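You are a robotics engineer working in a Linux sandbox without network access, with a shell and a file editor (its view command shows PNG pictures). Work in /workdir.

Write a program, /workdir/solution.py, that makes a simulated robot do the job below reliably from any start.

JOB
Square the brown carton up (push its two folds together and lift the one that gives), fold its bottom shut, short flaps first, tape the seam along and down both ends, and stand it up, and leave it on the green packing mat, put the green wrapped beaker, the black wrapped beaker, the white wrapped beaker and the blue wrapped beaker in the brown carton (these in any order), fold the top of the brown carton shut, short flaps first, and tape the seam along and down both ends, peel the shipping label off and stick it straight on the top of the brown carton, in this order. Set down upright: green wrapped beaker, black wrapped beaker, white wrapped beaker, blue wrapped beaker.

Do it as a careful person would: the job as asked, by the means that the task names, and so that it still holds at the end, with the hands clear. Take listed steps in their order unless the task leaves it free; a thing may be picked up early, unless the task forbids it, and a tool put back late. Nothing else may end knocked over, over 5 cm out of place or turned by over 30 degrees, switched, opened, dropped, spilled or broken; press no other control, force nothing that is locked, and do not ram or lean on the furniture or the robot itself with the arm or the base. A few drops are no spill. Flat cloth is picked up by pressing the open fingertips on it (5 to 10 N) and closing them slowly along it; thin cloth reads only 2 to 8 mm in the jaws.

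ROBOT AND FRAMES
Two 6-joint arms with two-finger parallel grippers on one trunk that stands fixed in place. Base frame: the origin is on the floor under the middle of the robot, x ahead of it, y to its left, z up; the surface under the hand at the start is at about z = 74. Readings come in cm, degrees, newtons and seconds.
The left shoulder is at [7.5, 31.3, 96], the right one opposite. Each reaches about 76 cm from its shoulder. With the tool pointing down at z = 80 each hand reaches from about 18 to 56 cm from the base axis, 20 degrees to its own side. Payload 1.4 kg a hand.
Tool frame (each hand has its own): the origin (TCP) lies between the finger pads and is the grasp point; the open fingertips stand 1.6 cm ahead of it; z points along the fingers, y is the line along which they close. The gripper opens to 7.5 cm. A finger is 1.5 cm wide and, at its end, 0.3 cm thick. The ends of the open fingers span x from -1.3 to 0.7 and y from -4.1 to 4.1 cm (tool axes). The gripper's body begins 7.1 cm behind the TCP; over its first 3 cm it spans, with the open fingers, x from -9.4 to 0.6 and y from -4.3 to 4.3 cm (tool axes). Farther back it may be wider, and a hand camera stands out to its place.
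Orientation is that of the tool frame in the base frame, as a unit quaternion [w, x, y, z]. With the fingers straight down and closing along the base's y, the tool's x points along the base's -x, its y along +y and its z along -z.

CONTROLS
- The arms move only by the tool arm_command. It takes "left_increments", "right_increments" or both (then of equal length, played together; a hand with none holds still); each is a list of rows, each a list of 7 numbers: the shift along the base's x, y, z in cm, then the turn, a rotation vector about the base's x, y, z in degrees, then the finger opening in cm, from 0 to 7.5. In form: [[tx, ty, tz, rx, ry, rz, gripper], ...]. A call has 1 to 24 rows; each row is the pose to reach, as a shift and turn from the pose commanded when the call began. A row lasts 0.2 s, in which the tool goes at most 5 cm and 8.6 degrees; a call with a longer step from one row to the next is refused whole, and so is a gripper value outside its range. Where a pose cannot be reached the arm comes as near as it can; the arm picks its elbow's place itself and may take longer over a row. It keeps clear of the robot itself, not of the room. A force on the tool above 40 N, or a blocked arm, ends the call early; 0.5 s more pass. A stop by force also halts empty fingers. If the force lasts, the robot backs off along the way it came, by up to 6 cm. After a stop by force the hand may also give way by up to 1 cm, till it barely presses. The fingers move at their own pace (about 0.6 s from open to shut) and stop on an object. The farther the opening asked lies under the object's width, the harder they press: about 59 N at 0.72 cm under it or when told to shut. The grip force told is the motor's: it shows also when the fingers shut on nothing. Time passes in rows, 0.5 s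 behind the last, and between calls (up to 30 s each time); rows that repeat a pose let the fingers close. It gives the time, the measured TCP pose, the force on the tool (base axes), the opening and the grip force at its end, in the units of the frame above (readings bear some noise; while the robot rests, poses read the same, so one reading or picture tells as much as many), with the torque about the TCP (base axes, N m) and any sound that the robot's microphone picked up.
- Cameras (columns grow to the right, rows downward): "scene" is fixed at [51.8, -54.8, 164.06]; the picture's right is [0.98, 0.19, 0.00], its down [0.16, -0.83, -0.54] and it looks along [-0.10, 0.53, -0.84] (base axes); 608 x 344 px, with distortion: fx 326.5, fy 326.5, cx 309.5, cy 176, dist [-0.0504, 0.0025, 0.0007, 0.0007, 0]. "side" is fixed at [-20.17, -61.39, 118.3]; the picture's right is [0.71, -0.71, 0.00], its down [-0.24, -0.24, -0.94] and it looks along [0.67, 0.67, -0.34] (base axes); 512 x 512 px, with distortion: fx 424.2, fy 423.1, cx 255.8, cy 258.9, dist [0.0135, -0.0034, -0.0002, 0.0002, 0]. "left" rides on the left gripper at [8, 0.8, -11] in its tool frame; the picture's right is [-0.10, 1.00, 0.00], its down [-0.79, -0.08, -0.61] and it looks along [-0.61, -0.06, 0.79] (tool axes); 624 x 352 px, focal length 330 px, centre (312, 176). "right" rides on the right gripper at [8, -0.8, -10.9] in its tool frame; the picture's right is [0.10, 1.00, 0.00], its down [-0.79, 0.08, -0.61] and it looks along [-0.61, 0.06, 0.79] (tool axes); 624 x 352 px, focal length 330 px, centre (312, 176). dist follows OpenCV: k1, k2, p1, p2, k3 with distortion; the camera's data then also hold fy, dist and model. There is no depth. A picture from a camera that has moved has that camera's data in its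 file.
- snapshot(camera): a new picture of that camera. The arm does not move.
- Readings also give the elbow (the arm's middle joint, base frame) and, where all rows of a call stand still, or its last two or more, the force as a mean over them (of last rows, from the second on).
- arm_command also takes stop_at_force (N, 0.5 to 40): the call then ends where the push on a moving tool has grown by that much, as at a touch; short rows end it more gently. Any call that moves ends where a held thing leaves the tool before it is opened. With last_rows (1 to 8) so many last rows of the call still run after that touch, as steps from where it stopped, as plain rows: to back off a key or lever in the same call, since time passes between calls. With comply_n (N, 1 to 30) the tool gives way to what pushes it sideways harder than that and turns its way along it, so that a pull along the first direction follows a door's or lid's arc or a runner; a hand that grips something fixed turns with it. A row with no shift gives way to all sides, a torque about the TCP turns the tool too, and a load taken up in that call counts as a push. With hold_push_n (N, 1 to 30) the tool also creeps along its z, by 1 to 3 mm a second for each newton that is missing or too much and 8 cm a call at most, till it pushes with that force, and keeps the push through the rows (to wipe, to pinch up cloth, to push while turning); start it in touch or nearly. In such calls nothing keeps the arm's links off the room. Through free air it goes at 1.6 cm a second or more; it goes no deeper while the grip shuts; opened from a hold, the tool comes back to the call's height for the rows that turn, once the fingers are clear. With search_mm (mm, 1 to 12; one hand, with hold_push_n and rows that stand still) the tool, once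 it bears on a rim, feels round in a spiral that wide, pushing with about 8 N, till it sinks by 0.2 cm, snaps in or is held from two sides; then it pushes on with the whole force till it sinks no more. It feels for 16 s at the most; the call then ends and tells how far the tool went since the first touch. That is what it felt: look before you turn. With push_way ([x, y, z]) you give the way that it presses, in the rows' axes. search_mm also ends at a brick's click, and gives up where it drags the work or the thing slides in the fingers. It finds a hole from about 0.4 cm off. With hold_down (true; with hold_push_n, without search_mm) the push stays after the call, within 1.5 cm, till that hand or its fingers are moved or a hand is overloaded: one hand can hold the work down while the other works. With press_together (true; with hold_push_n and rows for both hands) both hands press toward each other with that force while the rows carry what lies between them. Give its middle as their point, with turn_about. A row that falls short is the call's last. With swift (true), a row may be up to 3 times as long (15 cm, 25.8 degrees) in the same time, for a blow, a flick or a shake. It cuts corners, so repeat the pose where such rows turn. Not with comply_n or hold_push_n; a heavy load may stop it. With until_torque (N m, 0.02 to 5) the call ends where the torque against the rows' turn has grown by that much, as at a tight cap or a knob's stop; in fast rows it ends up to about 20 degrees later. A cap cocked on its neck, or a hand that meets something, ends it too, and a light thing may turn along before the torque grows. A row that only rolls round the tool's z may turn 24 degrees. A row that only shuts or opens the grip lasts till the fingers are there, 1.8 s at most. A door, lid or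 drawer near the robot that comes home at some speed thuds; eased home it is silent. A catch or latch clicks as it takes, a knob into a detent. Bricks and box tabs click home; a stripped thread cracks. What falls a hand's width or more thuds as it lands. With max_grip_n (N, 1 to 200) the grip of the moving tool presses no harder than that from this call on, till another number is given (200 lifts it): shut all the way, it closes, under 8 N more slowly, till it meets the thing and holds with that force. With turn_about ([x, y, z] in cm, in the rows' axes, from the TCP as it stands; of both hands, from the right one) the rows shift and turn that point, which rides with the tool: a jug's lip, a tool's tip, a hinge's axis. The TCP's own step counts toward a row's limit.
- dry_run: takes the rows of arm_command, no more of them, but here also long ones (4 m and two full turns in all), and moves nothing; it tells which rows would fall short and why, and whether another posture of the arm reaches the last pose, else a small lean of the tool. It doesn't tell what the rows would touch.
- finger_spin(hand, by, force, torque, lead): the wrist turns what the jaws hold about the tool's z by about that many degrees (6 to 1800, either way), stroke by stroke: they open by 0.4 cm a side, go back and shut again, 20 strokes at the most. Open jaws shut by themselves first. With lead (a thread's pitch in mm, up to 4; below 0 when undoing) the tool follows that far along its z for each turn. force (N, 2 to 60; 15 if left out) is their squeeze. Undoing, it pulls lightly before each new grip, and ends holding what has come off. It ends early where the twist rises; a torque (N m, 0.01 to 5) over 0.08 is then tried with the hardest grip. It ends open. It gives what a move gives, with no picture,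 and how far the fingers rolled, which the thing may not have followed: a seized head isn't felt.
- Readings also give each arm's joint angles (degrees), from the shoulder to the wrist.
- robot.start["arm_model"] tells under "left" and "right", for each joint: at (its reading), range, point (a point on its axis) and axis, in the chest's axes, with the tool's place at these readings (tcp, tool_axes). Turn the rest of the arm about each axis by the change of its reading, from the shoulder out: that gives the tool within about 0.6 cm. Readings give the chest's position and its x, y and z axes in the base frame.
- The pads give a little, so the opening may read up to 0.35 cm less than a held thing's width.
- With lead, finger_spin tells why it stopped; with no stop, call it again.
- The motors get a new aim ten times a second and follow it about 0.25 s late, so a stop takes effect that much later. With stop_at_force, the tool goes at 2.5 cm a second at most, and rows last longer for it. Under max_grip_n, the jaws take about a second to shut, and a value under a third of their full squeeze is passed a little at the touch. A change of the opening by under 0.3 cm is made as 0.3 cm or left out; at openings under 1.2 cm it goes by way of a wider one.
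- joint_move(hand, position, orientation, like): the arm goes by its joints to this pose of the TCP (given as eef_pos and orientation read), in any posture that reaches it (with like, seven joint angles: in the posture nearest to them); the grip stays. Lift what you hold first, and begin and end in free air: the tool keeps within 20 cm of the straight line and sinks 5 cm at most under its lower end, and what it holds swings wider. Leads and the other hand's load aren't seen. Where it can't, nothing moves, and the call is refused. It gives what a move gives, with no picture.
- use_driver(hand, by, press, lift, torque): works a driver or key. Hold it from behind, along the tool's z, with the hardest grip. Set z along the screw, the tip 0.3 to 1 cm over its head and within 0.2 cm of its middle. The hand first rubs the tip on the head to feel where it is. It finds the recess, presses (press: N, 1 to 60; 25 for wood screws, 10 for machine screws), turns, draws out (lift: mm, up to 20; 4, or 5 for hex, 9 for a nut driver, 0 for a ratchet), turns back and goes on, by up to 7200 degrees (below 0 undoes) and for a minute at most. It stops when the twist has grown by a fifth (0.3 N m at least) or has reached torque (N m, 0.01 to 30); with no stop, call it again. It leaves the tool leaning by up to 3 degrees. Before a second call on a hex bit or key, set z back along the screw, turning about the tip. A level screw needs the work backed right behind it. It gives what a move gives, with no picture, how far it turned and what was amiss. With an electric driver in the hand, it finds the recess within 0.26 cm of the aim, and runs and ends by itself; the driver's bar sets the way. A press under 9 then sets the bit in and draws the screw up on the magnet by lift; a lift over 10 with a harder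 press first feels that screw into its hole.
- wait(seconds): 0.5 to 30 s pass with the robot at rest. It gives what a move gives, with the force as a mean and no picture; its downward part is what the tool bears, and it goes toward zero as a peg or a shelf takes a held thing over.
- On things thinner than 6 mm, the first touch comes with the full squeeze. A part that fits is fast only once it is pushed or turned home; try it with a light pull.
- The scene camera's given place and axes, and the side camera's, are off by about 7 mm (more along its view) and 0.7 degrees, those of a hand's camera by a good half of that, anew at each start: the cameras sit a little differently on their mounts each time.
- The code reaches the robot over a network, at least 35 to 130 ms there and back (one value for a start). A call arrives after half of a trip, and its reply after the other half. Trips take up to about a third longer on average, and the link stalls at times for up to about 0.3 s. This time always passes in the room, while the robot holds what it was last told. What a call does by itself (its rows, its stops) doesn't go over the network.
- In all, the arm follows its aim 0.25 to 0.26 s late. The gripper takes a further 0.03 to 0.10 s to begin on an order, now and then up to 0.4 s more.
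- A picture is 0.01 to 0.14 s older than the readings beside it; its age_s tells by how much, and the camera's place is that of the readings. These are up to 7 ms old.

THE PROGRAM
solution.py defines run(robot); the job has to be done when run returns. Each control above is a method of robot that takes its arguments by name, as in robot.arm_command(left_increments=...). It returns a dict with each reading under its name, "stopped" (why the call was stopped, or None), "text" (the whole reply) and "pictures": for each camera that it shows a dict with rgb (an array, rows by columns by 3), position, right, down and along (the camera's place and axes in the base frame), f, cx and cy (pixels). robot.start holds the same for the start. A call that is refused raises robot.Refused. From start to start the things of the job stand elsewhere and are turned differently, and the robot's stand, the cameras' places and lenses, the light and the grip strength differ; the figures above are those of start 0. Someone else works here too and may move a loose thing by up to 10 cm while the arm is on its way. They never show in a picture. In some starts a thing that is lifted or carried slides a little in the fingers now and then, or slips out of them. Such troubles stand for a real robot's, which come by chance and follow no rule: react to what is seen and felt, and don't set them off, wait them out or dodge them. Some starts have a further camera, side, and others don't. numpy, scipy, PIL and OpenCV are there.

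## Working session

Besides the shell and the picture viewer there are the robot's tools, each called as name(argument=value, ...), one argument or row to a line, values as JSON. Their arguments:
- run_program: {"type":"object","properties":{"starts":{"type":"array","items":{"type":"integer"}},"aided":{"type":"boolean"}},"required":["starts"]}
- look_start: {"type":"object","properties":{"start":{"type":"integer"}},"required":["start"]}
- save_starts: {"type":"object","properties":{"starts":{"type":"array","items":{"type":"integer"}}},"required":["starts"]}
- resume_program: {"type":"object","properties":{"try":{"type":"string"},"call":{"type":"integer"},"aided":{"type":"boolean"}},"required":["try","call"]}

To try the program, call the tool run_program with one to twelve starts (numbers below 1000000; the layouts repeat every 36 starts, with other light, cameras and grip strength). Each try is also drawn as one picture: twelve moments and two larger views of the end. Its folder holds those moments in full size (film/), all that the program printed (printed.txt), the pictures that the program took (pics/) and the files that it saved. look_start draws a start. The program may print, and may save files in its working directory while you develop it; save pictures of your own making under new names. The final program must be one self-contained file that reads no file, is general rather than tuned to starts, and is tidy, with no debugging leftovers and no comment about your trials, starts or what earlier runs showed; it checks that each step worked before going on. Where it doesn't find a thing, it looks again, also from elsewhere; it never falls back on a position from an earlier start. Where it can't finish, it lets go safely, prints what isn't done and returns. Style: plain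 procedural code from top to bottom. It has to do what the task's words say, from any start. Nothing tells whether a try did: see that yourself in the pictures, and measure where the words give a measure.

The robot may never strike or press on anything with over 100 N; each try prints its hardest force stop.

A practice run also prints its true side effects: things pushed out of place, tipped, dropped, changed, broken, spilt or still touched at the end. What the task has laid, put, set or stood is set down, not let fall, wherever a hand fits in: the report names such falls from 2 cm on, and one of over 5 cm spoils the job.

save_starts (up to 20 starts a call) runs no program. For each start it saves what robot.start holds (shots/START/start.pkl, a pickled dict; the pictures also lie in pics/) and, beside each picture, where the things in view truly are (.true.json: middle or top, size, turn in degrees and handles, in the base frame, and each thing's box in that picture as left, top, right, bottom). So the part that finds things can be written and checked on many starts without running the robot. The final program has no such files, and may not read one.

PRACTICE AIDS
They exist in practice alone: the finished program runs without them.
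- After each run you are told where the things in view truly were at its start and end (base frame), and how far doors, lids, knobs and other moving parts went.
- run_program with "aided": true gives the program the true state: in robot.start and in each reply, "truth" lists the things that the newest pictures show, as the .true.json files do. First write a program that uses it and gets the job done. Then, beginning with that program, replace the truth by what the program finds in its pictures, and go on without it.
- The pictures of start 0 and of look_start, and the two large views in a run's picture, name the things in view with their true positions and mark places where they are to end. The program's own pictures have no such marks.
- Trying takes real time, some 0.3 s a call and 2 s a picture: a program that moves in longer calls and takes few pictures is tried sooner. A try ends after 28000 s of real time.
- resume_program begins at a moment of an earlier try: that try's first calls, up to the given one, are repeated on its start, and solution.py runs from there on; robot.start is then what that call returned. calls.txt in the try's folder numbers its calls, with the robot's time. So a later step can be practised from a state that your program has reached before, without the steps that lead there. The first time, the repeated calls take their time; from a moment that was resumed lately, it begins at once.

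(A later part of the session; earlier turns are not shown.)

run_program(
  starts=[138,139,140,142,143,145,148,164,177,146,157,159],
)

```text
start 138: the program ran to its end; ended at 1507 s after 673 calls; force stops 0; side effects: none; picture: runs/103_start138/film.png
truly, at the start (base frame, cm): brown carton middle [33.3, -10.9, 74.4], turned -77.0 degrees; green packing mat top [37.5, -15.0, 74.2], turned -90.0 degrees; green wrapped beaker middle [28.5, 18.5, 77.6], turned -180.0 degrees; brown carton inside top [28.9, -11.9, 82.0], turned -77.0 degrees; black wrapped beaker middle [25.2, 33.7, 77.6], turned -77.0 degrees; white wrapped beaker middle [29.4, 9.7, 77.6], turned -129.0 degrees; blue wrapped beaker middle [35.1, 27.2, 77.6], turned 1.0 degrees; shipping label middle [52.0, 20.2, 81.5], turned -59.0 degrees; brown carton left bottom flap middle [24.2, -9.4, 75.0], turned to 0.0 degrees (shut 90.0, open 0.0); brown carton left wall middle [32.5, -7.5, 75.0], turned to 2.0 degrees (shut 90.0, open 0.0); brown carton front bottom flap middle [24.6, -12.9, 74.4], turned to 0.0 degrees (shut 90.0, open 0.0); brown carton left top flap middle [40.8, -5.5, 75.0], turned to 0.0 degrees (shut 90.0, open 0.0); brown carton front top flap middle [41.9, -8.9, 74.4], turned to 0.0 degrees (shut 90.0, open 0.0); brown carton back bottom flap middle [28.0, -27.5, 75.3], turned to 0.0 degrees (shut 90.0, open 0.0); brown carton back wall middle [36.7, -25.5, 75.3], turned to 178.0 degrees (shut 90.0, open 0.0); label feeder middle [54.2, 21.5, 77.7], turned -59.0 degrees
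truly, at the end (base frame, cm): brown carton middle [50.2, -11.2, 79.4], turned -85.0 degrees; green packing mat top [37.5, -15.0, 74.2], turned -90.0 degrees; green wrapped beaker middle [39.6, -19.3, 78.5], turned -162.0 degrees; brown carton inside top [42.5, -11.9, 75.0], turned -85.0 degrees; black wrapped beaker middle [38.8, -12.4, 78.1], turned -160.0 degrees; white wrapped beaker middle [46.1, -18.7, 78.5], turned -161.0 degrees; blue wrapped beaker middle [45.9, -11.7, 78.1], turned -41.0 degrees; shipping label middle [45.8, -12.7, 84.8], turned -176.0 degrees; red tape gun middle [42.5, -49.1, 76.9], turned 19.0 degrees; brown carton right top flap middle [43.1, -19.4, 84.1], turned to 89.9 degrees (shut 90.0, open 0.0); brown carton right wall middle [43.5, -23.2, 79.4], turned to 88.7 degrees (shut 90.0, open 0.0); brown carton back top flap middle [38.7, -12.5, 84.5], turned to 90.2 degrees (shut 90.0, open 0.0); brown carton back wall middle [34.9, -12.9, 79.4], turned to 91.3 degrees (shut 90.0, open 0.0); brown carton front top flap middle [46.3, -11.5, 84.5], turned to 89.9 degrees (shut 90.0, open 0.0); label feeder middle [54.2, 21.5, 77.7], turned -58.0 degrees; brown carton back bottom flap middle [38.7, -12.5, 74.4], turned to 90.0 degrees (shut 90.0, open 0.0)
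truly, parts that move: brown carton left bottom flap turns from 90 (shut) to 0 (open) degrees: 0 at the start, 0 to 144.7 on the way, 89.7 at the end; brown carton left wall turns from 90 (shut) to 0 (open) degrees: 2 at the start, 2 to 94.9 on the way, 88.7 at the end; brown carton front bottom flap turns from 90 (shut) to 0 (open) degrees: 0 at the start, -1.3 to 90.3 on the way, 90 at the end; brown carton left top flap turns from 90 (shut) to 0 (open) degrees: 0 at the start, 0 to 144.2 on the way, 89.9 at the end; brown carton front top flap turns from 90 (shut) to 0 (open) degrees: 0 at the start, -2 to 90.3 on the way, 89.9 at the end; brown carton back bottom flap turns from 90 (shut) to 0 (open) degrees: 0 at the start, -4.9 to 90.3 on the way, 90 at the end; brown carton back wall turns from 90 (shut) to 0 (open) degrees: 178 at the start, 45 to 178 on the way, 91.3 at the end; brown carton right bottom flap turns from 90 (shut) to 0 (open) degrees: -0 at the start, -0 to 142.2 on the way, 89.9 at the end
The job is done.

start 139: the program ran to its end; ended at 1610 s after 709 calls; force stops 0; side effects: none; picture: runs/103_start139/film.png
truly, at the start (base frame, cm): brown carton middle [47.5, -9.8, 74.4], turned -86.0 degrees; green packing mat top [47.5, -15.0, 74.2], turned -90.0 degrees; green wrapped beaker middle [50.5, 23.0, 77.6], turned 82.0 degrees; brown carton inside top [43.1, -10.1, 82.0], turned -86.0 degrees; black wrapped beaker middle [49.8, 31.5, 77.6], turned -66.0 degrees; white wrapped beaker middle [30.7, -2.9, 77.7], turned -177.0 degrees; blue wrapped beaker middle [43.8, 14.8, 77.6], turned -152.0 degrees; shipping label middle [64.5, 19.9, 81.5], turned -109.0 degrees; brown carton left bottom flap middle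 [38.8, -6.9, 75.0], turned to 0.0 degrees (shut 90.0, open 0.0); brown carton front bottom flap middle [38.6, -10.4, 74.4], turned to 0.0 degrees (shut 90.0, open 0.0); brown carton back bottom flap middle [39.7, -25.4, 75.3], turned to 0.0 degrees (shut 90.0, open 0.0); brown carton left wall middle [47.3, -6.3, 75.0], turned to 2.0 degrees (shut 90.0, open 0.0); brown carton right bottom flap middle [40.3, -28.8, 74.6], turned to -0.0 degrees (shut 90.0, open 0.0); brown carton back wall middle [48.5, -24.7, 75.3], turned to 178.0 degrees (shut 90.0, open 0.0); brown carton right wall middle [48.8, -28.3, 74.6], turned to 2.0 degrees (shut 90.0, open 0.0); brown carton left top flap middle [55.7, -5.7, 75.0], turned to 0.0 degrees (shut 90.0, open 0.0)
truly, at the end (base frame, cm): brown carton middle [52.2, -11.2, 79.4], turned -87.0 degrees; green packing mat top [47.5, -15.0, 74.2], turned -90.0 degrees; green wrapped beaker middle [47.8, -12.0, 78.2], turned 71.0 degrees; brown carton inside top [44.5, -11.6, 75.0], turned -87.0 degrees; black wrapped beaker middle [40.8, -12.7, 78.1], turned -132.0 degrees; white wrapped beaker middle [41.0, -19.2, 78.5], turned 165.0 degrees; blue wrapped beaker middle [48.0, -18.6, 78.5], turned 174.0 degrees; shipping label middle [47.6, -12.2, 84.7], turned -178.0 degrees; brown carton right top flap middle [44.8, -19.2, 84.1], turned to 89.8 degrees (shut 90.0, open 0.0); brown carton right wall middle [45.1, -23.0, 79.4], turned to 88.0 degrees (shut 90.0, open 0.0); brown carton back top flap middle [40.7, -12.3, 84.5], turned to 90.1 degrees (shut 90.0, open 0.0); red tape gun middle [57.4, -48.1, 76.9], turned 25.0 degrees; brown carton back wall middle [36.9, -12.5, 79.4], turned to 92.0 degrees (shut 90.0, open 0.0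); brown carton right bottom flap middle [44.8, -19.2, 74.7], turned to 89.7 degrees (shut 90.0, open 0.0); brown carton front top flap middle [48.4, -11.4, 84.5], turned to 90.1 degrees (shut 90.0, open 0.0); brown carton back bottom flap middle [40.7, -12.3, 74.4], turned to 90.0 degrees (shut 90.0, open 0.0)
truly, parts that move: brown carton left bottom flap turns from 90 (shut) to 0 (open) degrees: 0 at the start, 0 to 144 on the way, 89.7 at the end; brown carton front bottom flap turns from 90 (shut) to 0 (open) degrees: 0 at the start, 0 to 90.3 on the way, 90 at the end; brown carton back bottom flap turns from 90 (shut) to 0 (open) degrees: 0 at the start, 0 to 90.3 on the way, 90 at the end; brown carton left wall turns from 90 (shut) to 0 (open) degrees: 2 at the start, 2 to 92.5 on the way, 88 at the end; brown carton right bottom flap turns from 90 (shut) to 0 (open) degrees: -0 at the start, -0 to 143 on the way, 89.7 at the end; brown carton back wall turns from 90 (shut) to 0 (open) degrees: 178 at the start, 45 to 178 on the way, 92 at the end; brown carton right wall turns from 90 (shut) to 0 (open) degrees: 2 at the start, 2 to 135 on the way, 88 at the end; brown carton left top flap turns from 90 (shut) to 0 (open) degrees: 0 at the start, 0 to 142.8 on the way, 89.8 at the end
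Hitch: the carton has been moved
Hitch: the carton has been moved
The job is done.

start 140: the program ran to its end; ended at 1569 s after 706 calls; force stops 0; side effects: none; picture: runs/103_start140/film.png
truly, at the start (base frame, cm): brown carton middle [52.8, -8.7, 74.4], turned -120.0 degrees; green packing mat top [52.5, -15.0, 74.2], turned -90.0 degrees; green wrapped beaker middle [66.7, 31.1, 77.6], turned -8.0 degrees; brown carton inside top [48.9, -6.5, 82.0], turned -120.0 degrees; black wrapped beaker middle [40.6, 24.1, 77.6], turned -130.0 degrees; white wrapped beaker middle [51.3, 14.1, 77.6], turned -86.0 degrees; blue wrapped beaker middle [61.7, 21.1, 77.6], turned -76.0 degrees; shipping label middle [70.1, 18.0, 81.5], turned -100.0 degrees; brown carton back bottom flap middle [37.6, -17.2, 75.3], turned to 0.0 degrees (shut 90.0, open 0.0); brown carton right bottom flap middle [36.2, -20.5, 74.6], turned to -0.0 degrees (shut 90.0, open 0.0); brown carton front bottom flap middle [45.1, -4.2, 74.4], turned to 0.0 degrees (shut 90.0, open 0.0); brown carton left bottom flap middle [47.2, -1.4, 75.0], turned to 0.0 degrees (shut 90.0, open 0.0); brown carton back wall middle [45.3, -21.7, 75.3], turned to 178.0 degrees (shut 90.0, open 0.0); brown carton right wall middle [43.5, -24.7, 74.6], turned to 2.0 degrees (shut 90.0, open 0.0); brown carton left wall middle [54.6, -5.6, 75.0], turned to 2.0 degrees (shut 90.0, open 0.0); brown carton back top flap middle [53.0, -26.1, 75.3], turned to 0.0 degrees (shut 90.0, open 0.0)
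truly, at the end (base frame, cm): brown carton middle [55.6, -10.7, 79.4], turned -84.0 degrees; green packing mat top [52.5, -15.0, 74.2], turned -90.0 degrees; green wrapped beaker middle [44.2, -12.4, 78.1], turned -56.0 degrees; brown carton inside top [48.0, -11.5, 75.0], turned -84.0 degrees; black wrapped beaker middle [44.8, -18.5, 78.5], turned 166.0 degrees; white wrapped beaker middle [52.0, -18.2, 78.5], turned -118.0 degrees; blue wrapped beaker middle [51.1, -11.6, 78.1], turned -120.0 degrees; shipping label middle [50.7, -11.9, 84.8], turned -175.0 degrees; brown carton right top flap middle [48.7, -18.9, 84.1], turned to 89.9 degrees (shut 90.0, open 0.0); brown carton right wall middle [49.1, -22.7, 79.4], turned to 89.4 degrees (shut 90.0, open 0.0); brown carton back top flap middle [44.1, -12.0, 84.5], turned to 90.2 degrees (shut 90.0, open 0.0); brown carton back wall middle [40.3, -12.4, 79.4], turned to 90.6 degrees (shut 90.0, open 0.0); brown carton right bottom flap middle [48.7, -18.9, 74.7], turned to 89.7 degrees (shut 90.0, open 0.0); brown carton front top flap middle [51.8, -11.1, 84.5], turned to 90.2 degrees (shut 90.0, open 0.0); brown carton back bottom flap middle [44.1, -12.0, 74.4], turned to 90.0 degrees (shut 90.0, open 0.0); brown carton left top flap middle [47.3, -4.2, 84.1], turned to 89.9 degrees (shut 90.0, open 0.0)
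truly, parts that move: brown carton back bottom flap turns from 90 (shut) to 0 (open) degrees: 0 at the start, -1.4 to 90.3 on the way, 90 at the end; brown carton right bottom flap turns from 90 (shut) to 0 (open) degrees: -0 at the start, -0 to 142.6 on the way, 89.7 at the end; brown carton front bottom flap turns from 90 (shut) to 0 (open) degrees: 0 at the start, -1.4 to 90.3 on the way, 90 at the end; brown carton left bottom flap turns from 90 (shut) to 0 (open) degrees: 0 at the start, 0 to 143.7 on the way, 89.7 at the end; brown carton back wall turns from 90 (shut) to 0 (open) degrees: 178 at the start, 45 to 178 on the way, 90.6 at the end; brown carton right wall turns from 90 (shut) to 0 (open) degrees: 2 at the start, 2 to 135 on the way, 89.4 at the end; brown carton left wall turns from 90 (shut) to 0 (open) degrees: 2 at the start, 2 to 92.5 on the way, 89.4 at the end; brown carton back top flap turns from 90 (shut) to 0 (open) degrees: 0 at the start, 0 to 90.3 on the way, 90.2 at the end
Hitch: the blue beaker has been moved
Hitch: the green beaker has been moved
Hitch: the green beaker slipped out
The job is done.

start 142: the program ran to its end; ended at 1640 s after 739 calls; force stops 0; side effects: none; picture: runs/103_start142/film.png
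truly, at the start (base frame, cm): brown carton middle [45.6, -9.9, 74.4], turned -112.0 degrees; green packing mat top [47.5, -10.0, 74.2], turned -90.0 degrees; green wrapped beaker middle [41.3, 37.3, 77.6], turned -119.0 degrees; brown carton inside top [41.4, -8.2, 82.0], turned -112.0 degrees; black wrapped beaker middle [55.3, 37.6, 77.6], turned -172.0 degrees; white wrapped beaker middle [39.3, 26.2, 77.6], turned -134.0 degrees; blue wrapped beaker middle [41.2, 14.0, 77.7], turned 21.0 degrees; shipping label middle [59.7, 25.6, 81.5], turned -84.0 degrees; brown carton front bottom flap middle [37.4, -6.5, 74.4], turned to 0.0 degrees (shut 90.0, open 0.0); brown carton left bottom flap middle [39.1, -3.4, 75.0], turned to 0.0 degrees (shut 90.0, open 0.0); brown carton back bottom flap middle [31.6, -20.3, 75.3], turned to 0.0 degrees (shut 90.0, open 0.0); brown carton left wall middle [46.9, -6.6, 75.0], turned to 2.0 degrees (shut 90.0, open 0.0); brown carton right bottom flap middle [30.6, -23.7, 74.6], turned to -0.0 degrees (shut 90.0, open 0.0); brown carton back wall middle [39.8, -23.7, 75.3], turned to 178.0 degrees (shut 90.0, open 0.0); brown carton left top flap middle [54.8, -9.9, 75.0], turned to 0.0 degrees (shut 90.0, open 0.0); brown carton front top flap middle [53.8, -13.3, 74.4], turned to 0.0 degrees (shut 90.0, open 0.0)
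truly, at the end (base frame, cm): brown carton middle [51.7, -10.8, 79.4], turned -87.0 degrees; green packing mat top [47.5, -10.0, 74.2], turned -90.0 degrees; green wrapped beaker middle [47.1, -11.3, 78.1], turned 171.0 degrees; brown carton inside top [44.1, -11.2, 75.0], turned -87.0 degrees; black wrapped beaker middle [40.2, -11.6, 78.1], turned 50.0 degrees; white wrapped beaker middle [40.4, -18.4, 78.5], turned 178.0 degrees; blue wrapped beaker middle [47.8, -17.9, 78.5], turned -3.0 degrees; shipping label middle [47.1, -12.2, 84.7], turned -178.0 degrees; brown carton right top flap middle [44.3, -18.8, 84.1], turned to 89.9 degrees (shut 90.0, open 0.0); brown carton right wall middle [44.6, -22.6, 79.4], turned to 88.1 degrees (shut 90.0, open 0.0); brown carton back top flap middle [40.2, -11.8, 84.5], turned to 90.2 degrees (shut 90.0, open 0.0); red tape gun middle [54.9, -44.3, 76.9], turned 17.0 degrees; brown carton back wall middle [36.4, -12.0, 79.4], turned to 91.9 degrees (shut 90.0, open 0.0); brown carton right bottom flap middle [44.3, -18.8, 74.7], turned to 89.7 degrees (shut 90.0, open 0.0); brown carton front top flap middle [47.9, -11.0, 84.5], turned to 90.1 degrees (shut 90.0, open 0.0); brown carton back bottom flap middle [40.2, -11.8, 74.4], turned to 90.0 degrees (shut 90.0, open 0.0)
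truly, parts that move: brown carton front bottom flap turns from 90 (shut) to 0 (open) degrees: 0 at the start, 0 to 90.3 on the way, 90 at the end; brown carton left bottom flap turns from 90 (shut) to 0 (open) degrees: 0 at the start, 0 to 145.6 on the way, 89.7 at the end; brown carton back bottom flap turns from 90 (shut) to 0 (open) degrees: 0 at the start, -0.2 to 90.3 on the way, 90 at the end; brown carton left wall turns from 90 (shut) to 0 (open) degrees: 2 at the start, 2 to 92.6 on the way, 88.1 at the end; brown carton right bottom flap turns from 90 (shut) to 0 (open) degrees: -0 at the start, -0 to 142.6 on the way, 89.7 at the end; brown carton back wall turns from 90 (shut) to 0 (open) degrees: 178 at the start, 45 to 178 on the way, 91.9 at the end; brown carton left top flap turns from 90 (shut) to 0 (open) degrees: 0 at the start, 0 to 144.1 on the way, 89.9 at the end; brown carton front top flap turns from 90 (shut) to 0 (open) degrees: 0 at the start, -3.1 to 90.3 on the way, 90.1 at the end
Hitch: the carton has been moved
Hitch: the white beaker has been moved
Hitch: the white beaker has been moved
The job is done.

start 143: the program ran to its end; ended at 1596 s after 696 calls; force stops 0; side effects: none; picture: runs/103_start143/film.png
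truly, at the start (base frame, cm): brown carton middle [39.6, -18.0, 74.4], turned -71.0 degrees; green packing mat top [42.5, -25.0, 74.2], turned -90.0 degrees; green wrapped beaker middle [31.5, 26.7, 77.6], turned -39.0 degrees; brown carton inside top [35.4, -19.4, 82.0], turned -71.0 degrees; black wrapped beaker middle [24.8, 12.9, 77.6], turned 133.0 degrees; white wrapped beaker middle [54.1, -1.4, 77.7], turned 12.0 degrees; blue wrapped beaker middle [32.0, 1.4, 77.6], turned -146.0 degrees; shipping label middle [47.4, 11.2, 81.5], turned -53.0 degrees; brown carton left bottom flap middle [30.5, -17.4, 75.0], turned to 0.0 degrees (shut 90.0, open 0.0); brown carton front bottom flap middle [31.2, -20.8, 74.4], turned to 0.0 degrees (shut 90.0, open 0.0); brown carton left wall middle [38.5, -14.7, 75.0], turned to 2.0 degrees (shut 90.0, open 0.0); brown carton left top flap middle [46.6, -11.9, 75.0], turned to 0.0 degrees (shut 90.0, open 0.0); brown carton front top flap middle [48.1, -15.1, 74.4], turned to 0.0 degrees (shut 90.0, open 0.0); brown carton back bottom flap middle [36.0, -35.0, 75.3], turned to 0.0 degrees (shut 90.0, open 0.0); brown carton back wall middle [44.4, -32.2, 75.3], turned to 178.0 degrees (shut 90.0, open 0.0); brown carton right bottom flap middle [37.5, -38.2, 74.6], turned to -0.0 degrees (shut 90.0, open 0.0)
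truly, at the end (base frame, cm): brown carton middle [51.9, -17.5, 79.4], turned -86.0 degrees; green packing mat top [42.5, -25.0, 74.2], turned -90.0 degrees; green wrapped beaker middle [40.3, -18.6, 78.1], turned -135.0 degrees; brown carton inside top [44.3, -18.0, 75.0], turned -86.0 degrees; black wrapped beaker middle [47.5, -18.2, 78.1], turned 141.0 degrees; white wrapped beaker middle [40.8, -25.6, 78.5], turned -25.0 degrees; blue wrapped beaker middle [47.9, -25.0, 78.5], turned -163.0 degrees; shipping label middle [47.0, -18.7, 84.7], turned -176.0 degrees; brown carton right top flap middle [44.7, -25.5, 84.1], turned to 89.7 degrees (shut 90.0, open 0.0); brown carton right wall middle [45.0, -29.3, 79.4], turned to 89.4 degrees (shut 90.0, open 0.0); brown carton back top flap middle [40.4, -18.4, 84.5], turned to 90.0 degrees (shut 90.0, open 0.0); brown carton back wall middle [36.6, -18.7, 79.4], turned to 90.6 degrees (shut 90.0, open 0.0); brown carton front top flap middle [48.1, -17.8, 84.5], turned to 89.7 degrees (shut 90.0, open 0.0); red tape gun middle [50.6, -59.8, 76.9], turned 38.0 degrees; brown carton back bottom flap middle [40.4, -18.4, 74.4], turned to 90.0 degrees (shut 90.0, open 0.0); brown carton left top flap middle [43.8, -10.8, 84.1], turned to 89.7 degrees (shut 90.0, open 0.0)
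truly, parts that move: brown carton left bottom flap turns from 90 (shut) to 0 (open) degrees: 0 at the start, 0 to 144.5 on the way, 89.7 at the end; brown carton front bottom flap turns from 90 (shut) to 0 (open) degrees: 0 at the start, -1.4 to 90.3 on the way, 90 at the end; brown carton left wall turns from 90 (shut) to 0 (open) degrees: 2 at the start, 2 to 92.6 on the way, 89.4 at the end; brown carton left top flap turns from 90 (shut) to 0 (open) degrees: 0 at the start, 0 to 143.3 on the way, 89.7 at the end; brown carton front top flap turns from 90 (shut) to 0 (open) degrees: 0 at the start, -1.1 to 90.3 on the way, 89.7 at the end; brown carton back bottom flap turns from 90 (shut) to 0 (open) degrees: 0 at the start, -1.4 to 90.3 on the way, 90 at the end; brown carton back wall turns from 90 (shut) to 0 (open) degrees: 178 at the start, 45 to 178 on the way, 90.6 at the end; brown carton right bottom flap turns from 90 (shut) to 0 (open) degrees: -0 at the start, -0 to 142.1 on the way, 89.9 at the end
Hitch: the blue beaker has been moved
The job is done.

start 145: the program ran to its end; ended at 1515 s after 668 calls; force stops 0; side effects: none; picture: runs/103_start145/film.png
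truly, at the start (base frame, cm): brown carton middle [45.6, -1.2, 74.4], turned -87.0 degrees; green packing mat top [42.5, -5.0, 74.2], turned -90.0 degrees; green wrapped beaker middle [39.5, 22.9, 77.6], turned 113.0 degrees; brown carton inside top [41.1, -1.4, 82.0], turned -87.0 degrees; black wrapped beaker middle [30.7, 34.4, 77.6], turned -84.0 degrees; white wrapped beaker middle [49.7, 40.9, 77.6], turned -169.0 degrees; blue wrapped beaker middle [38.9, 33.4, 77.6], turned 131.0 degrees; shipping label middle [60.2, 26.6, 81.5], turned -99.0 degrees; brown carton left bottom flap middle [37.0, 2.0, 75.0], turned to 0.0 degrees (shut 90.0, open 0.0); brown carton front bottom flap middle [36.7, -1.6, 74.4], turned to 0.0 degrees (shut 90.0, open 0.0); brown carton back bottom flap middle [37.4, -16.5, 75.3], turned to 0.0 degrees (shut 90.0, open 0.0); brown carton left wall middle [45.4, 2.3, 75.0], turned to 2.0 degrees (shut 90.0, open 0.0); brown carton right bottom flap middle [38.0, -20.0, 74.6], turned to -0.0 degrees (shut 90.0, open 0.0); brown carton back wall middle [46.3, -16.1, 75.3], turned to 178.0 degrees (shut 90.0, open 0.0); brown carton right wall middle [46.5, -19.7, 74.6], turned to 2.0 degrees (shut 90.0, open 0.0); brown carton left top flap middle [53.9, 2.7, 75.0], turned to 0.0 degrees (shut 90.0, open 0.0)
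truly, at the end (base frame, cm): brown carton middle [48.4, -3.2, 79.4], turned -44.0 degrees; green packing mat top [42.5, -5.0, 74.2], turned -90.0 degrees; green wrapped beaker middle [50.1, -11.2, 78.5], turned 92.0 degrees; brown carton inside top [43.1, -8.8, 75.0], turned -44.0 degrees; black wrapped beaker middle [45.2, -6.6, 78.1], turned -122.0 degrees; white wrapped beaker middle [40.7, -11.6, 78.1], turned 143.0 degrees; blue wrapped beaker middle [45.3, -16.5, 78.5], turned 89.0 degrees; shipping label middle [45.6, -7.2, 84.7], turned -134.0 degrees; red tape gun middle [57.5, -27.7, 78.9], turned -137.0 degrees; brown carton back top flap middle [40.4, -11.6, 84.5], turned to 90.2 degrees (shut 90.0, open 0.0); brown carton back wall middle [37.8, -14.3, 79.4], turned to 90.1 degrees (shut 90.0, open 0.0); brown carton right top flap middle [48.4, -13.9, 84.1], turned to 89.9 degrees (shut 90.0, open 0.0); brown carton right wall middle [51.1, -16.5, 79.4], turned to 89.9 degrees (shut 90.0, open 0.0); label feeder middle [62.8, 26.2, 77.7], turned -99.0 degrees; brown carton back bottom flap middle [40.4, -11.6, 74.4], turned to 90.0 degrees (shut 90.0, open 0.0); brown carton front top flap middle [45.7, -6.0, 84.5], turned to 90.1 degrees (shut 90.0, open 0.0)
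truly, parts that move: brown carton left bottom flap turns from 90 (shut) to 0 (open) degrees: 0 at the start, 0 to 144.6 on the way, 89.7 at the end; brown carton front bottom flap turns from 90 (shut) to 0 (open) degrees: 0 at the start, 0 to 90.3 on the way, 90 at the end; brown carton back bottom flap turns from 90 (shut) to 0 (open) degrees: 0 at the start, 0 to 90.3 on the way, 90 at the end; brown carton left wall turns from 90 (shut) to 0 (open) degrees: 2 at the start, 2 to 92.6 on the way, 89.9 at the end; brown carton right bottom flap turns from 90 (shut) to 0 (open) degrees: -0 at the start, -0 to 142.9 on the way, 89.9 at the end; brown carton back wall turns from 90 (shut) to 0 (open) degrees: 178 at the start, 45 to 178 on the way, 90.1 at the end; brown carton right wall turns from 90 (shut) to 0 (open) degrees: 2 at the start, 2 to 135 on the way, 89.9 at the end; brown carton left top flap turns from 90 (shut) to 0 (open) degrees: 0 at the start, 0 to 144.1 on the way, 89.9 at the end
Hitch: the fingers missed the black beaker
Hitch: the tape gun slipped out
Stopped: the tape gun is not to be seen lying on the table.
Not done: putting the tape gun back and the carton straight on the mat.

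start 148: the program ran to its end; ended at 875 s after 378 calls; force stops 0; side effects: carton back top is still touched; picture: runs/103_start148/film.png
truly, at the start (base frame, cm): brown carton middle [54.8, -16.4, 74.4], turned -94.0 degrees; green packing mat top [52.5, -20.0, 74.2], turned -90.0 degrees; green wrapped beaker middle [37.1, 3.9, 77.7], turned -51.0 degrees; brown carton inside top [50.4, -16.0, 82.0], turned -94.0 degrees; black wrapped beaker middle [42.7, 23.9, 77.6], turned 112.0 degrees; white wrapped beaker middle [47.4, 8.2, 77.6], turned 161.0 degrees; blue wrapped beaker middle [56.5, 12.5, 77.6], turned 42.0 degrees; shipping label middle [68.7, 16.4, 81.5], turned -54.0 degrees; brown carton left bottom flap middle [46.6, -12.2, 75.0], turned to 0.0 degrees (shut 90.0, open 0.0); brown carton front bottom flap middle [46.0, -15.7, 74.4], turned to 0.0 degrees (shut 90.0, open 0.0); brown carton left wall middle [55.1, -12.8, 75.0], turned to 2.0 degrees (shut 90.0, open 0.0); brown carton back bottom flap middle [44.9, -30.6, 75.3], turned to 0.0 degrees (shut 90.0, open 0.0); brown carton right bottom flap middle [45.0, -34.2, 74.6], turned to -0.0 degrees (shut 90.0, open 0.0); brown carton back wall middle [53.7, -31.3, 75.3], turned to 178.0 degrees (shut 90.0, open 0.0); brown carton left top flap middle [63.6, -13.5, 75.0], turned to 0.0 degrees (shut 90.0, open 0.0); brown carton right wall middle [53.5, -34.8, 74.6], turned to 2.0 degrees (shut 90.0, open 0.0)
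truly, at the end (base frame, cm): brown carton middle [35.6, -15.5, 82.3], turned -90.0 degrees; green packing mat top [52.5, -20.0, 74.2], turned -90.0 degrees; green wrapped beaker middle [51.5, 20.7, 77.6], turned -22.0 degrees; brown carton inside top [32.0, -15.5, 74.2], turned -90.0 degrees; black wrapped beaker middle [42.7, 23.9, 77.6], turned 112.0 degrees; white wrapped beaker middle [46.6, 11.0, 77.6], turned 165.0 degrees; blue wrapped beaker middle [56.5, 12.5, 77.6], turned 42.0 degrees; shipping label middle [68.7, 16.4, 81.5], turned -54.0 degrees; brown carton right top flap middle [24.4, -27.0, 84.7], turned to -0.0 degrees (shut 90.0, open 0.0); brown carton right wall middle [29.4, -27.0, 77.8], turned to 87.4 degrees (shut 90.0, open 0.0); red tape gun middle [45.6, -46.6, 77.0], turned 51.0 degrees; brown carton front top flap middle [30.3, -15.5, 89.5], turned to 1.2 degrees (shut 90.0, open 0.0); brown carton right bottom flap middle [32.0, -23.2, 73.9], turned to 89.9 degrees (shut 90.0, open 0.0); brown carton back top flap middle [18.1, -16.2, 80.6], turned to 3.7 degrees (shut 90.0, open 0.0); brown carton front bottom flap middle [35.5, -15.5, 76.0], turned to 90.2 degrees (shut 90.0, open 0.0); brown carton back wall middle [23.2, -16.2, 73.3], turned to 92.6 degrees (shut 90.0, open 0.0)
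truly, parts that move: brown carton left bottom flap turns from 90 (shut) to 0 (open) degrees: 0 at the start, 0 to 144.5 on the way, 89.9 at the end; brown carton front bottom flap turns from 90 (shut) to 0 (open) degrees: 0 at the start, -2.6 to 90.3 on the way, 90.2 at the end; brown carton left wall turns from 90 (shut) to 0 (open) degrees: 2 at the start, 2 to 92.6 on the way, 87.4 at the end; brown carton back bottom flap turns from 90 (shut) to 0 (open) degrees: 0 at the start, -2.8 to 90.3 on the way, 90 at the end; brown carton right bottom flap turns from 90 (shut) to 0 (open) degrees: -0 at the start, -0 to 142.9 on the way, 89.9 at the end; brown carton back wall turns from 90 (shut) to 0 (open) degrees: 178 at the start, 45 to 178 on the way, 92.6 at the end; brown carton left top flap turns from 90 (shut) to 0 (open) degrees: 0 at the start, 0 to 0.4 on the way, 0.4 at the end; brown carton right wall turns from 90 (shut) to 0 (open) degrees: 2 at the start, 2 to 135 on the way, 87.4 at the end
Stopped: the carton is not to be seen as it should be.
Not done: standing the carton up; putting the beakers in; folding the top's short flaps; shutting and taping the top; sticking the label on; putting the tape gun back and the carton straight on the mat.

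start 164: the program ran to its end; ended at 1647 s after 713 calls; force stops 1, the hardest at 40 N; side effects: none; picture: runs/103_start164/film.png
truly, at the start (base frame, cm): brown carton middle [42.8, -21.3, 74.4], turned -68.0 degrees; green packing mat top [42.5, -25.0, 74.2], turned -90.0 degrees; green wrapped beaker middle [31.8, 5.5, 77.6], turned 164.0 degrees; brown carton inside top [38.7, -23.0, 82.0], turned -68.0 degrees; black wrapped beaker middle [29.3, 15.1, 77.6], turned 10.0 degrees; white wrapped beaker middle [41.5, 1.9, 77.6], turned -13.0 degrees; blue wrapped beaker middle [39.8, 16.6, 77.6], turned -140.0 degrees; shipping label middle [52.7, 12.2, 81.5], turned -93.0 degrees; brown carton left bottom flap middle [33.6, -21.3, 75.0], turned to 0.0 degrees (shut 90.0, open 0.0); brown carton front bottom flap middle [34.6, -24.7, 74.4], turned to 0.0 degrees (shut 90.0, open 0.0); brown carton left wall middle [41.5, -18.1, 75.0], turned to 2.0 degrees (shut 90.0, open 0.0); brown carton back bottom flap middle [40.3, -38.6, 75.3], turned to 0.0 degrees (shut 90.0, open 0.0); brown carton left top flap middle [49.3, -14.8, 75.0], turned to 0.0 degrees (shut 90.0, open 0.0); brown carton front top flap middle [51.0, -17.9, 74.4], turned to 0.0 degrees (shut 90.0, open 0.0); brown carton back wall middle [48.5, -35.2, 75.3], turned to 178.0 degrees (shut 90.0, open 0.0); brown carton right bottom flap middle [42.0, -41.7, 74.6], turned to -0.0 degrees (shut 90.0, open 0.0)
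truly, at the end (base frame, cm): brown carton middle [53.0, -17.4, 79.4], turned -84.0 degrees; green packing mat top [42.5, -25.0, 74.2], turned -90.0 degrees; green wrapped beaker middle [42.2, -25.7, 78.5], turned 150.0 degrees; brown carton inside top [45.4, -18.2, 75.0], turned -84.0 degrees; black wrapped beaker middle [48.6, -18.2, 78.2], turned -13.0 degrees; white wrapped beaker middle [49.6, -25.4, 78.5], turned -4.0 degrees; blue wrapped beaker middle [41.7, -19.0, 78.1], turned 165.0 degrees; shipping label middle [48.9, -18.2, 84.7], turned -175.0 degrees; brown carton right top flap middle [46.2, -25.4, 84.1], turned to 89.7 degrees (shut 90.0, open 0.0); brown carton right wall middle [46.6, -29.2, 79.4], turned to 90.6 degrees (shut 90.0, open 0.0); brown carton back top flap middle [41.5, -18.4, 84.5], turned to 90.0 degrees (shut 90.0, open 0.0); brown carton back wall middle [37.7, -18.9, 79.4], turned to 89.4 degrees (shut 90.0, open 0.0); red tape gun middle [42.5, -61.0, 76.9], turned 5.0 degrees; brown carton front top flap middle [49.2, -17.8, 84.5], turned to 89.9 degrees (shut 90.0, open 0.0); brown carton right bottom flap middle [46.2, -25.4, 74.7], turned to 89.7 degrees (shut 90.0, open 0.0); brown carton back bottom flap middle [41.5, -18.4, 74.4], turned to 90.0 degrees (shut 90.0, open 0.0)
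truly, parts that move: brown carton left bottom flap turns from 90 (shut) to 0 (open) degrees: 0 at the start, 0 to 143.2 on the way, 89.7 at the end; brown carton front bottom flap turns from 90 (shut) to 0 (open) degrees: 0 at the start, 0 to 90.3 on the way, 90 at the end; brown carton left wall turns from 90 (shut) to 0 (open) degrees: 2 at the start, 2 to 95.1 on the way, 90.6 at the end; brown carton back bottom flap turns from 90 (shut) to 0 (open) degrees: 0 at the start, 0 to 90.3 on the way, 90 at the end; brown carton left top flap turns from 90 (shut) to 0 (open) degrees: 0 at the start, 0 to 143.4 on the way, 89.7 at the end; brown carton front top flap turns from 90 (shut) to 0 (open) degrees: 0 at the start, -1.3 to 90.3 on the way, 89.9 at the end; brown carton back wall turns from 90 (shut) to 0 (open) degrees: 178 at the start, 45 to 178 on the way, 89.4 at the end; brown carton right bottom flap turns from 90 (shut) to 0 (open) degrees: -0 at the start, -0 to 143.6 on the way, 89.7 at the end
Hitch: a hand met something
The job is done.

start 177: the program ran to its end; ended at 628 s after 304 calls; force stops 0; side effects: none; picture: runs/103_start177/film.png
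truly, at the start (base frame, cm): brown carton middle [47.4, -18.3, 74.4], turned -89.0 degrees; green packing mat top [47.5, -20.0, 74.2], turned -90.0 degrees; green wrapped beaker middle [40.6, 23.1, 77.6], turned 6.0 degrees; brown carton inside top [43.0, -18.3, 82.0], turned -89.0 degrees; black wrapped beaker middle [32.1, 29.1, 77.6], turned -173.0 degrees; white wrapped beaker middle [37.6, 6.1, 77.6], turned 152.0 degrees; blue wrapped beaker middle [48.6, 11.6, 77.6], turned -164.0 degrees; shipping label middle [64.6, 13.3, 81.5], turned -116.0 degrees; brown carton left bottom flap middle [38.9, -14.8, 75.0], turned to 0.0 degrees (shut 90.0, open 0.0); brown carton front bottom flap middle [38.5, -18.4, 74.4], turned to 0.0 degrees (shut 90.0, open 0.0); brown carton left wall middle [47.4, -14.8, 75.0], turned to 2.0 degrees (shut 90.0, open 0.0); brown carton back bottom flap middle [38.7, -33.4, 75.3], turned to 0.0 degrees (shut 90.0, open 0.0); brown carton right bottom flap middle [39.1, -36.9, 74.6], turned to -0.0 degrees (shut 90.0, open 0.0); brown carton left top flap middle [55.9, -14.7, 75.0], turned to 0.0 degrees (shut 90.0, open 0.0); brown carton back wall middle [47.6, -33.3, 75.3], turned to 178.0 degrees (shut 90.0, open 0.0); brown carton front top flap middle [56.3, -18.2, 74.4], turned to 0.0 degrees (shut 90.0, open 0.0)
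truly, at the end (base frame, cm): brown carton middle [39.7, -17.1, 74.4], turned -99.0 degrees; green packing mat top [47.5, -20.0, 74.2], turned -90.0 degrees; green wrapped beaker middle [40.6, 23.1, 77.6], turned 6.0 degrees; brown carton inside top [35.3, -16.4, 82.0], turned -99.0 degrees; black wrapped beaker middle [32.1, 29.1, 77.6], turned -173.0 degrees; white wrapped beaker middle [36.5, 9.0, 77.6], turned 154.0 degrees; blue wrapped beaker middle [48.6, 11.6, 77.6], turned -164.0 degrees; shipping label middle [64.6, 13.3, 81.5], turned -116.0 degrees; brown carton back wall middle [37.4, -31.3, 78.9], turned to 163.8 degrees (shut 90.0, open 0.0); brown carton back bottom flap middle [28.6, -29.9, 78.9], turned to 0.0 degrees (shut 90.0, open 0.0); brown carton right wall middle [36.8, -35.1, 76.5], turned to 16.2 degrees (shut 90.0, open 0.0); brown carton right bottom flap middle [28.4, -33.8, 76.5], turned to -0.0 degrees (shut 90.0, open 0.0); brown carton back top flap middle [46.2, -32.7, 78.9], turned to 0.4 degrees (shut 90.0, open 0.0); brown carton right top flap middle [45.2, -36.5, 76.5], turned to 0.0 degrees (shut 90.0, open 0.0); red tape gun middle [50.3, -56.7, 76.9], turned 9.0 degrees; brown carton front bottom flap middle [30.9, -15.7, 74.4], turned to 0.1 degrees (shut 90.0, open 0.0)
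truly, parts that move: brown carton left bottom flap turns from 90 (shut) to 0 (open) degrees: 0 at the start, 0 to 0 on the way, -0 at the end; brown carton front bottom flap turns from 90 (shut) to 0 (open) degrees: 0 at the start, 0 to 0.2 on the way, 0.1 at the end; brown carton left wall turns from 90 (shut) to 0 (open) degrees: 2 at the start, 2 to 92.6 on the way, 16.2 at the end; brown carton back bottom flap turns from 90 (shut) to 0 (open) degrees: 0 at the start, 0 to 0 on the way, 0 at the end; brown carton right bottom flap turns from 90 (shut) to 0 (open) degrees: -0 at the start, -0 to -0 on the way, -0 at the end; brown carton left top flap turns from 90 (shut) to 0 (open) degrees: 0 at the start, 0 to 0.1 on the way, 0.1 at the end; brown carton back wall turns from 90 (shut) to 0 (open) degrees: 178 at the start, 45 to 178 on the way, 163.8 at the end; brown carton front top flap turns from 90 (shut) to 0 (open) degrees: 0 at the start, 0 to 0.5 on the way, 0.3 at the end
Hitch: the carton has been moved
Hitch: the carton has been moved
Stopped: the carton did not open.
Not done: squaring the carton up; folding the bottom's short flaps; shutting and taping the bottom; standing the carton up; putting the beakers in; folding the top's short flaps; shutting and taping the top; sticking the label on; putting the tape gun back and the carton straight on the mat.

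start 146: the program ran to its end; ended at 1595 s after 723 calls; force stops 0; side effects: none; picture: runs/103_start146/film.png
truly, at the start (base frame, cm): brown carton middle [39.8, -21.0, 74.4], turned 30.0 degrees; green packing mat top [42.5, -20.0, 74.2], turned -90.0 degrees; green wrapped beaker middle [29.1, 5.2, 77.6], turned -40.0 degrees; brown carton inside top [42.0, -24.8, 82.1], turned 30.0 degrees; black wrapped beaker middle [41.7, 30.4, 77.6], turned -3.0 degrees; white wrapped beaker middle [47.3, 7.6, 77.6], turned -52.0 degrees; blue wrapped beaker middle [31.8, 24.9, 77.6], turned -65.0 degrees; shipping label middle [60.7, 10.4, 81.5], turned -77.0 degrees; brown carton left top flap middle [32.5, -15.3, 75.0], turned to 0.0 degrees (shut 90.0, open 0.0); brown carton left wall middle [36.7, -22.7, 75.0], turned to 2.0 degrees (shut 90.0, open 0.0); brown carton front top flap middle [35.4, -13.2, 74.4], turned to 0.1 degrees (shut 90.0, open 0.0); brown carton left bottom flap middle [40.9, -30.1, 75.0], turned to 0.0 degrees (shut 90.0, open 0.0); brown carton back top flap middle [48.4, -5.8, 75.3], turned to 0.0 degrees (shut 90.0, open 0.0); brown carton front bottom flap middle [44.2, -28.7, 74.4], turned to 0.0 degrees (shut 90.0, open 0.0); brown carton right top flap middle [51.7, -4.4, 74.6], turned to 0.0 degrees (shut 90.0, open 0.0); brown carton back wall middle [52.8, -13.6, 75.3], turned to 178.0 degrees (shut 90.0, open 0.0)
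truly, at the end (base frame, cm): brown carton middle [51.8, -12.0, 79.4], turned -86.0 degrees; green packing mat top [42.5, -20.0, 74.2], turned -90.0 degrees; green wrapped beaker middle [47.4, -19.4, 78.5], turned -55.0 degrees; brown carton inside top [44.1, -12.6, 75.0], turned -86.0 degrees; black wrapped beaker middle [40.0, -13.3, 78.1], turned -85.0 degrees; white wrapped beaker middle [40.4, -20.3, 78.5], turned -93.0 degrees; blue wrapped beaker middle [47.0, -12.8, 78.1], turned -122.0 degrees; shipping label middle [47.1, -13.6, 84.7], turned -176.0 degrees; brown carton right top flap middle [44.6, -20.3, 84.1], turned to 89.9 degrees (shut 90.0, open 0.0); brown carton right wall middle [45.0, -24.1, 79.4], turned to 87.5 degrees (shut 90.0, open 0.0); red tape gun middle [46.3, -56.4, 76.9], turned 22.0 degrees; brown carton back top flap middle [40.3, -13.5, 84.5], turned to 90.2 degrees (shut 90.0, open 0.0); brown carton back wall middle [36.5, -13.8, 79.4], turned to 92.5 degrees (shut 90.0, open 0.0); brown carton right bottom flap middle [44.6, -20.3, 74.7], turned to 89.7 degrees (shut 90.0, open 0.0); brown carton front top flap middle [48.0, -12.3, 84.5], turned to 90.0 degrees (shut 90.0, open 0.0); brown carton back bottom flap middle [40.3, -13.5, 74.4], turned to 90.0 degrees (shut 90.0, open 0.0)
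truly, parts that move: brown carton left top flap turns from 90 (shut) to 0 (open) degrees: 0 at the start, 0 to 143.4 on the way, 89.9 at the end; brown carton left wall turns from 90 (shut) to 0 (open) degrees: 2 at the start, 2 to 92.6 on the way, 87.5 at the end; brown carton front top flap turns from 90 (shut) to 0 (open) degrees: 0.1 at the start, -1.4 to 90 on the way, 90 at the end; brown carton left bottom flap turns from 90 (shut) to 0 (open) degrees: 0 at the start, 0 to 144.5 on the way, 89.7 at the end; brown carton back top flap turns from 90 (shut) to 0 (open) degrees: 0 at the start, 0 to 90.3 on the way, 90.2 at the end; brown carton front bottom flap turns from 90 (shut) to 0 (open) degrees: 0 at the start, -0.5 to 90.3 on the way, 90.2 at the end; brown carton right top flap turns from 90 (shut) to 0 (open) degrees: 0 at the start, -0.1 to 105.2 on the way, 89.9 at the end; brown carton back wall turns from 90 (shut) to 0 (open) degrees: 178 at the start, 45 to 178 on the way, 92.5 at the end
The job is done.

start 157: the program ran to its end; ended at 1511 s after 687 calls; force stops 0; side effects: none; picture: runs/103_start157/film.png
truly, at the start (base frame, cm): brown carton middle [43.3, -12.7, 74.4], turned -79.0 degrees; green packing mat top [47.5, -15.0, 74.2], turned -90.0 degrees; green wrapped beaker middle [35.8, 16.1, 77.6], turned 50.0 degrees; brown carton inside top [38.9, -13.5, 82.0], turned -79.0 degrees; black wrapped beaker middle [52.0, 20.4, 77.6], turned -172.0 degrees; white wrapped beaker middle [44.3, 35.4, 77.6], turned -105.0 degrees; blue wrapped beaker middle [59.8, 29.2, 77.6], turned -137.0 degrees; shipping label middle [64.8, 15.7, 81.5], turned -80.0 degrees; brown carton left bottom flap middle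 [34.2, -10.9, 75.0], turned to 0.0 degrees (shut 90.0, open 0.0); brown carton front bottom flap middle [34.5, -14.4, 74.4], turned to 0.0 degrees (shut 90.0, open 0.0); brown carton left wall middle [42.6, -9.2, 75.0], turned to 2.0 degrees (shut 90.0, open 0.0); brown carton left top flap middle [50.9, -7.6, 75.0], turned to 0.0 degrees (shut 90.0, open 0.0); brown carton back bottom flap middle [37.4, -29.1, 75.3], turned to 0.0 degrees (shut 90.0, open 0.0); brown carton front top flap middle [52.0, -11.0, 74.4], turned to 0.0 degrees (shut 90.0, open 0.0); brown carton back wall middle [46.1, -27.4, 75.3], turned to 178.0 degrees (shut 90.0, open 0.0); brown carton right bottom flap middle [38.5, -32.5, 74.6], turned to -0.0 degrees (shut 90.0, open 0.0)
truly, at the end (base frame, cm): brown carton middle [51.0, -10.6, 79.4], turned -86.0 degrees; green packing mat top [47.5, -15.0, 74.2], turned -90.0 degrees; green wrapped beaker middle [46.9, -18.4, 78.5], turned 19.0 degrees; brown carton inside top [43.4, -11.1, 75.0], turned -86.0 degrees; black wrapped beaker middle [39.8, -19.0, 78.5], turned 132.0 degrees; white wrapped beaker middle [46.6, -11.9, 78.1], turned 174.0 degrees; blue wrapped beaker middle [39.6, -12.2, 78.1], turned 159.0 degrees; shipping label middle [46.4, -12.1, 84.7], turned -178.0 degrees; brown carton right top flap middle [43.7, -18.8, 84.1], turned to 89.9 degrees (shut 90.0, open 0.0); brown carton right wall middle [44.2, -22.6, 79.4], turned to 87.4 degrees (shut 90.0, open 0.0); red tape gun middle [51.7, -47.8, 76.9], turned 15.0 degrees; brown carton back top flap middle [39.5, -12.0, 84.5], turned to 90.2 degrees (shut 90.0, open 0.0); brown carton back wall middle [35.7, -12.3, 79.4], turned to 92.6 degrees (shut 90.0, open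 0.0); brown carton right bottom flap middle [43.7, -18.8, 74.7], turned to 89.7 degrees (shut 90.0, open 0.0); brown carton front top flap middle [47.2, -10.8, 84.5], turned to 90.2 degrees (shut 90.0, open 0.0); brown carton back bottom flap middle [39.5, -12.0, 74.4], turned to 90.0 degrees (shut 90.0, open 0.0)
truly, parts that move: brown carton left bottom flap turns from 90 (shut) to 0 (open) degrees: 0 at the start, 0 to 145.1 on the way, 89.7 at the end; brown carton front bottom flap turns from 90 (shut) to 0 (open) degrees: 0 at the start, -0.7 to 90.3 on the way, 90 at the end; brown carton left wall turns from 90 (shut) to 0 (open) degrees: 2 at the start, 2 to 92.5 on the way, 87.4 at the end; brown carton left top flap turns from 90 (shut) to 0 (open) degrees: 0 at the start, 0 to 143.9 on the way, 89.9 at the end; brown carton back bottom flap turns from 90 (shut) to 0 (open) degrees: 0 at the start, -0.8 to 90.3 on the way, 90 at the end; brown carton front top flap turns from 90 (shut) to 0 (open) degrees: 0 at the start, -2.4 to 90.3 on the way, 90.2 at the end; brown carton back wall turns from 90 (shut) to 0 (open) degrees: 178 at the start, 45 to 178 on the way, 92.6 at the end; brown carton right bottom flap turns from 90 (shut) to 0 (open) degrees: -0 at the start, -0 to 142.7 on the way, 89.7 at the end
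Hitch: the carton has been moved
The job is done.

start 159: the program ran to its end; ended at 1661 s after 735 calls; force stops 0; side effects: none; picture: runs/103_start159/film.png
truly, at the start (base frame, cm): brown carton middle [33.1, -16.3, 74.4], turned -76.0 degrees; green packing mat top [37.5, -15.0, 74.2], turned -90.0 degrees; green wrapped beaker middle [22.7, 11.3, 77.6], turned 46.0 degrees; brown carton inside top [28.8, -17.4, 82.0], turned -76.0 degrees; black wrapped beaker middle [36.7, 28.3, 77.6], turned -67.0 degrees; white wrapped beaker middle [24.6, 32.4, 77.6], turned -39.0 degrees; blue wrapped beaker middle [32.0, 16.4, 77.6], turned 97.0 degrees; shipping label middle [46.4, 16.9, 81.5], turned -100.0 degrees; brown carton left wall middle [32.3, -12.9, 75.0], turned to 2.0 degrees (shut 90.0, open 0.0); brown carton left top flap middle [40.5, -10.9, 75.0], turned to 0.0 degrees (shut 90.0, open 0.0); brown carton left bottom flap middle [24.0, -15.0, 75.0], turned to 0.0 degrees (shut 90.0, open 0.0); brown carton front top flap middle [41.7, -14.2, 74.4], turned to 0.0 degrees (shut 90.0, open 0.0); brown carton front bottom flap middle [24.5, -18.5, 74.4], turned to 0.0 degrees (shut 90.0, open 0.0); brown carton back wall middle [36.7, -30.9, 75.3], turned to 178.0 degrees (shut 90.0, open 0.0); brown carton back top flap middle [45.3, -28.8, 75.3], turned to 0.0 degrees (shut 90.0, open 0.0); brown carton back bottom flap middle [28.1, -33.0, 75.3], turned to 0.0 degrees (shut 90.0, open 0.0)
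truly, at the end (base frame, cm): brown carton middle [49.8, -11.5, 79.4], turned -87.0 degrees; green packing mat top [37.5, -15.0, 74.2], turned -90.0 degrees; green wrapped beaker middle [45.5, -12.4, 78.2], turned 63.0 degrees; brown carton inside top [42.1, -11.9, 75.0], turned -87.0 degrees; black wrapped beaker middle [38.6, -19.5, 78.5], turned -147.0 degrees; white wrapped beaker middle [38.7, -13.0, 78.1], turned 160.0 degrees; blue wrapped beaker middle [45.9, -19.1, 78.5], turned 61.0 degrees; shipping label middle [45.1, -12.7, 84.7], turned -177.0 degrees; red tape gun middle [43.9, -49.3, 76.9], turned 12.0 degrees; brown carton right top flap middle [42.4, -19.5, 84.1], turned to 89.9 degrees (shut 90.0, open 0.0); brown carton right wall middle [42.7, -23.3, 79.4], turned to 88.2 degrees (shut 90.0, open 0.0); brown carton back top flap middle [38.3, -12.5, 84.5], turned to 90.2 degrees (shut 90.0, open 0.0); brown carton back wall middle [34.5, -12.7, 79.4], turned to 91.8 degrees (shut 90.0, open 0.0); brown carton front top flap middle [46.0, -11.7, 84.5], turned to 90.1 degrees (shut 90.0, open 0.0); label feeder middle [48.9, 16.5, 77.7], turned -100.0 degrees; brown carton back bottom flap middle [38.3, -12.5, 74.4], turned to 90.0 degrees (shut 90.0, open 0.0)
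truly, parts that move: brown carton left wall turns from 90 (shut) to 0 (open) degrees: 2 at the start, 2 to 135 on the way, 88.2 at the end; brown carton left top flap turns from 90 (shut) to 0 (open) degrees: 0 at the start, 0 to 143.4 on the way, 89.9 at the end; brown carton left bottom flap turns from 90 (shut) to 0 (open) degrees: 0 at the start, 0 to 144 on the way, 89.7 at the end; brown carton front top flap turns from 90 (shut) to 0 (open) degrees: 0 at the start, -1.4 to 90.3 on the way, 90.1 at the end; brown carton front bottom flap turns from 90 (shut) to 0 (open) degrees: 0 at the start, 0 to 90.3 on the way, 90.2 at the end; brown carton back wall turns from 90 (shut) to 0 (open) degrees: 178 at the start, 45 to 178 on the way, 91.8 at the end; brown carton back top flap turns from 90 (shut) to 0 (open) degrees: 0 at the start, 0 to 90.3 on the way, 90.2 at the end; brown carton back bottom flap turns from 90 (shut) to 0 (open) degrees: 0 at the start, 0 to 90.3 on the way, 90 at the end
Hitch: the tape does not take on the end wall
The job is done.
```

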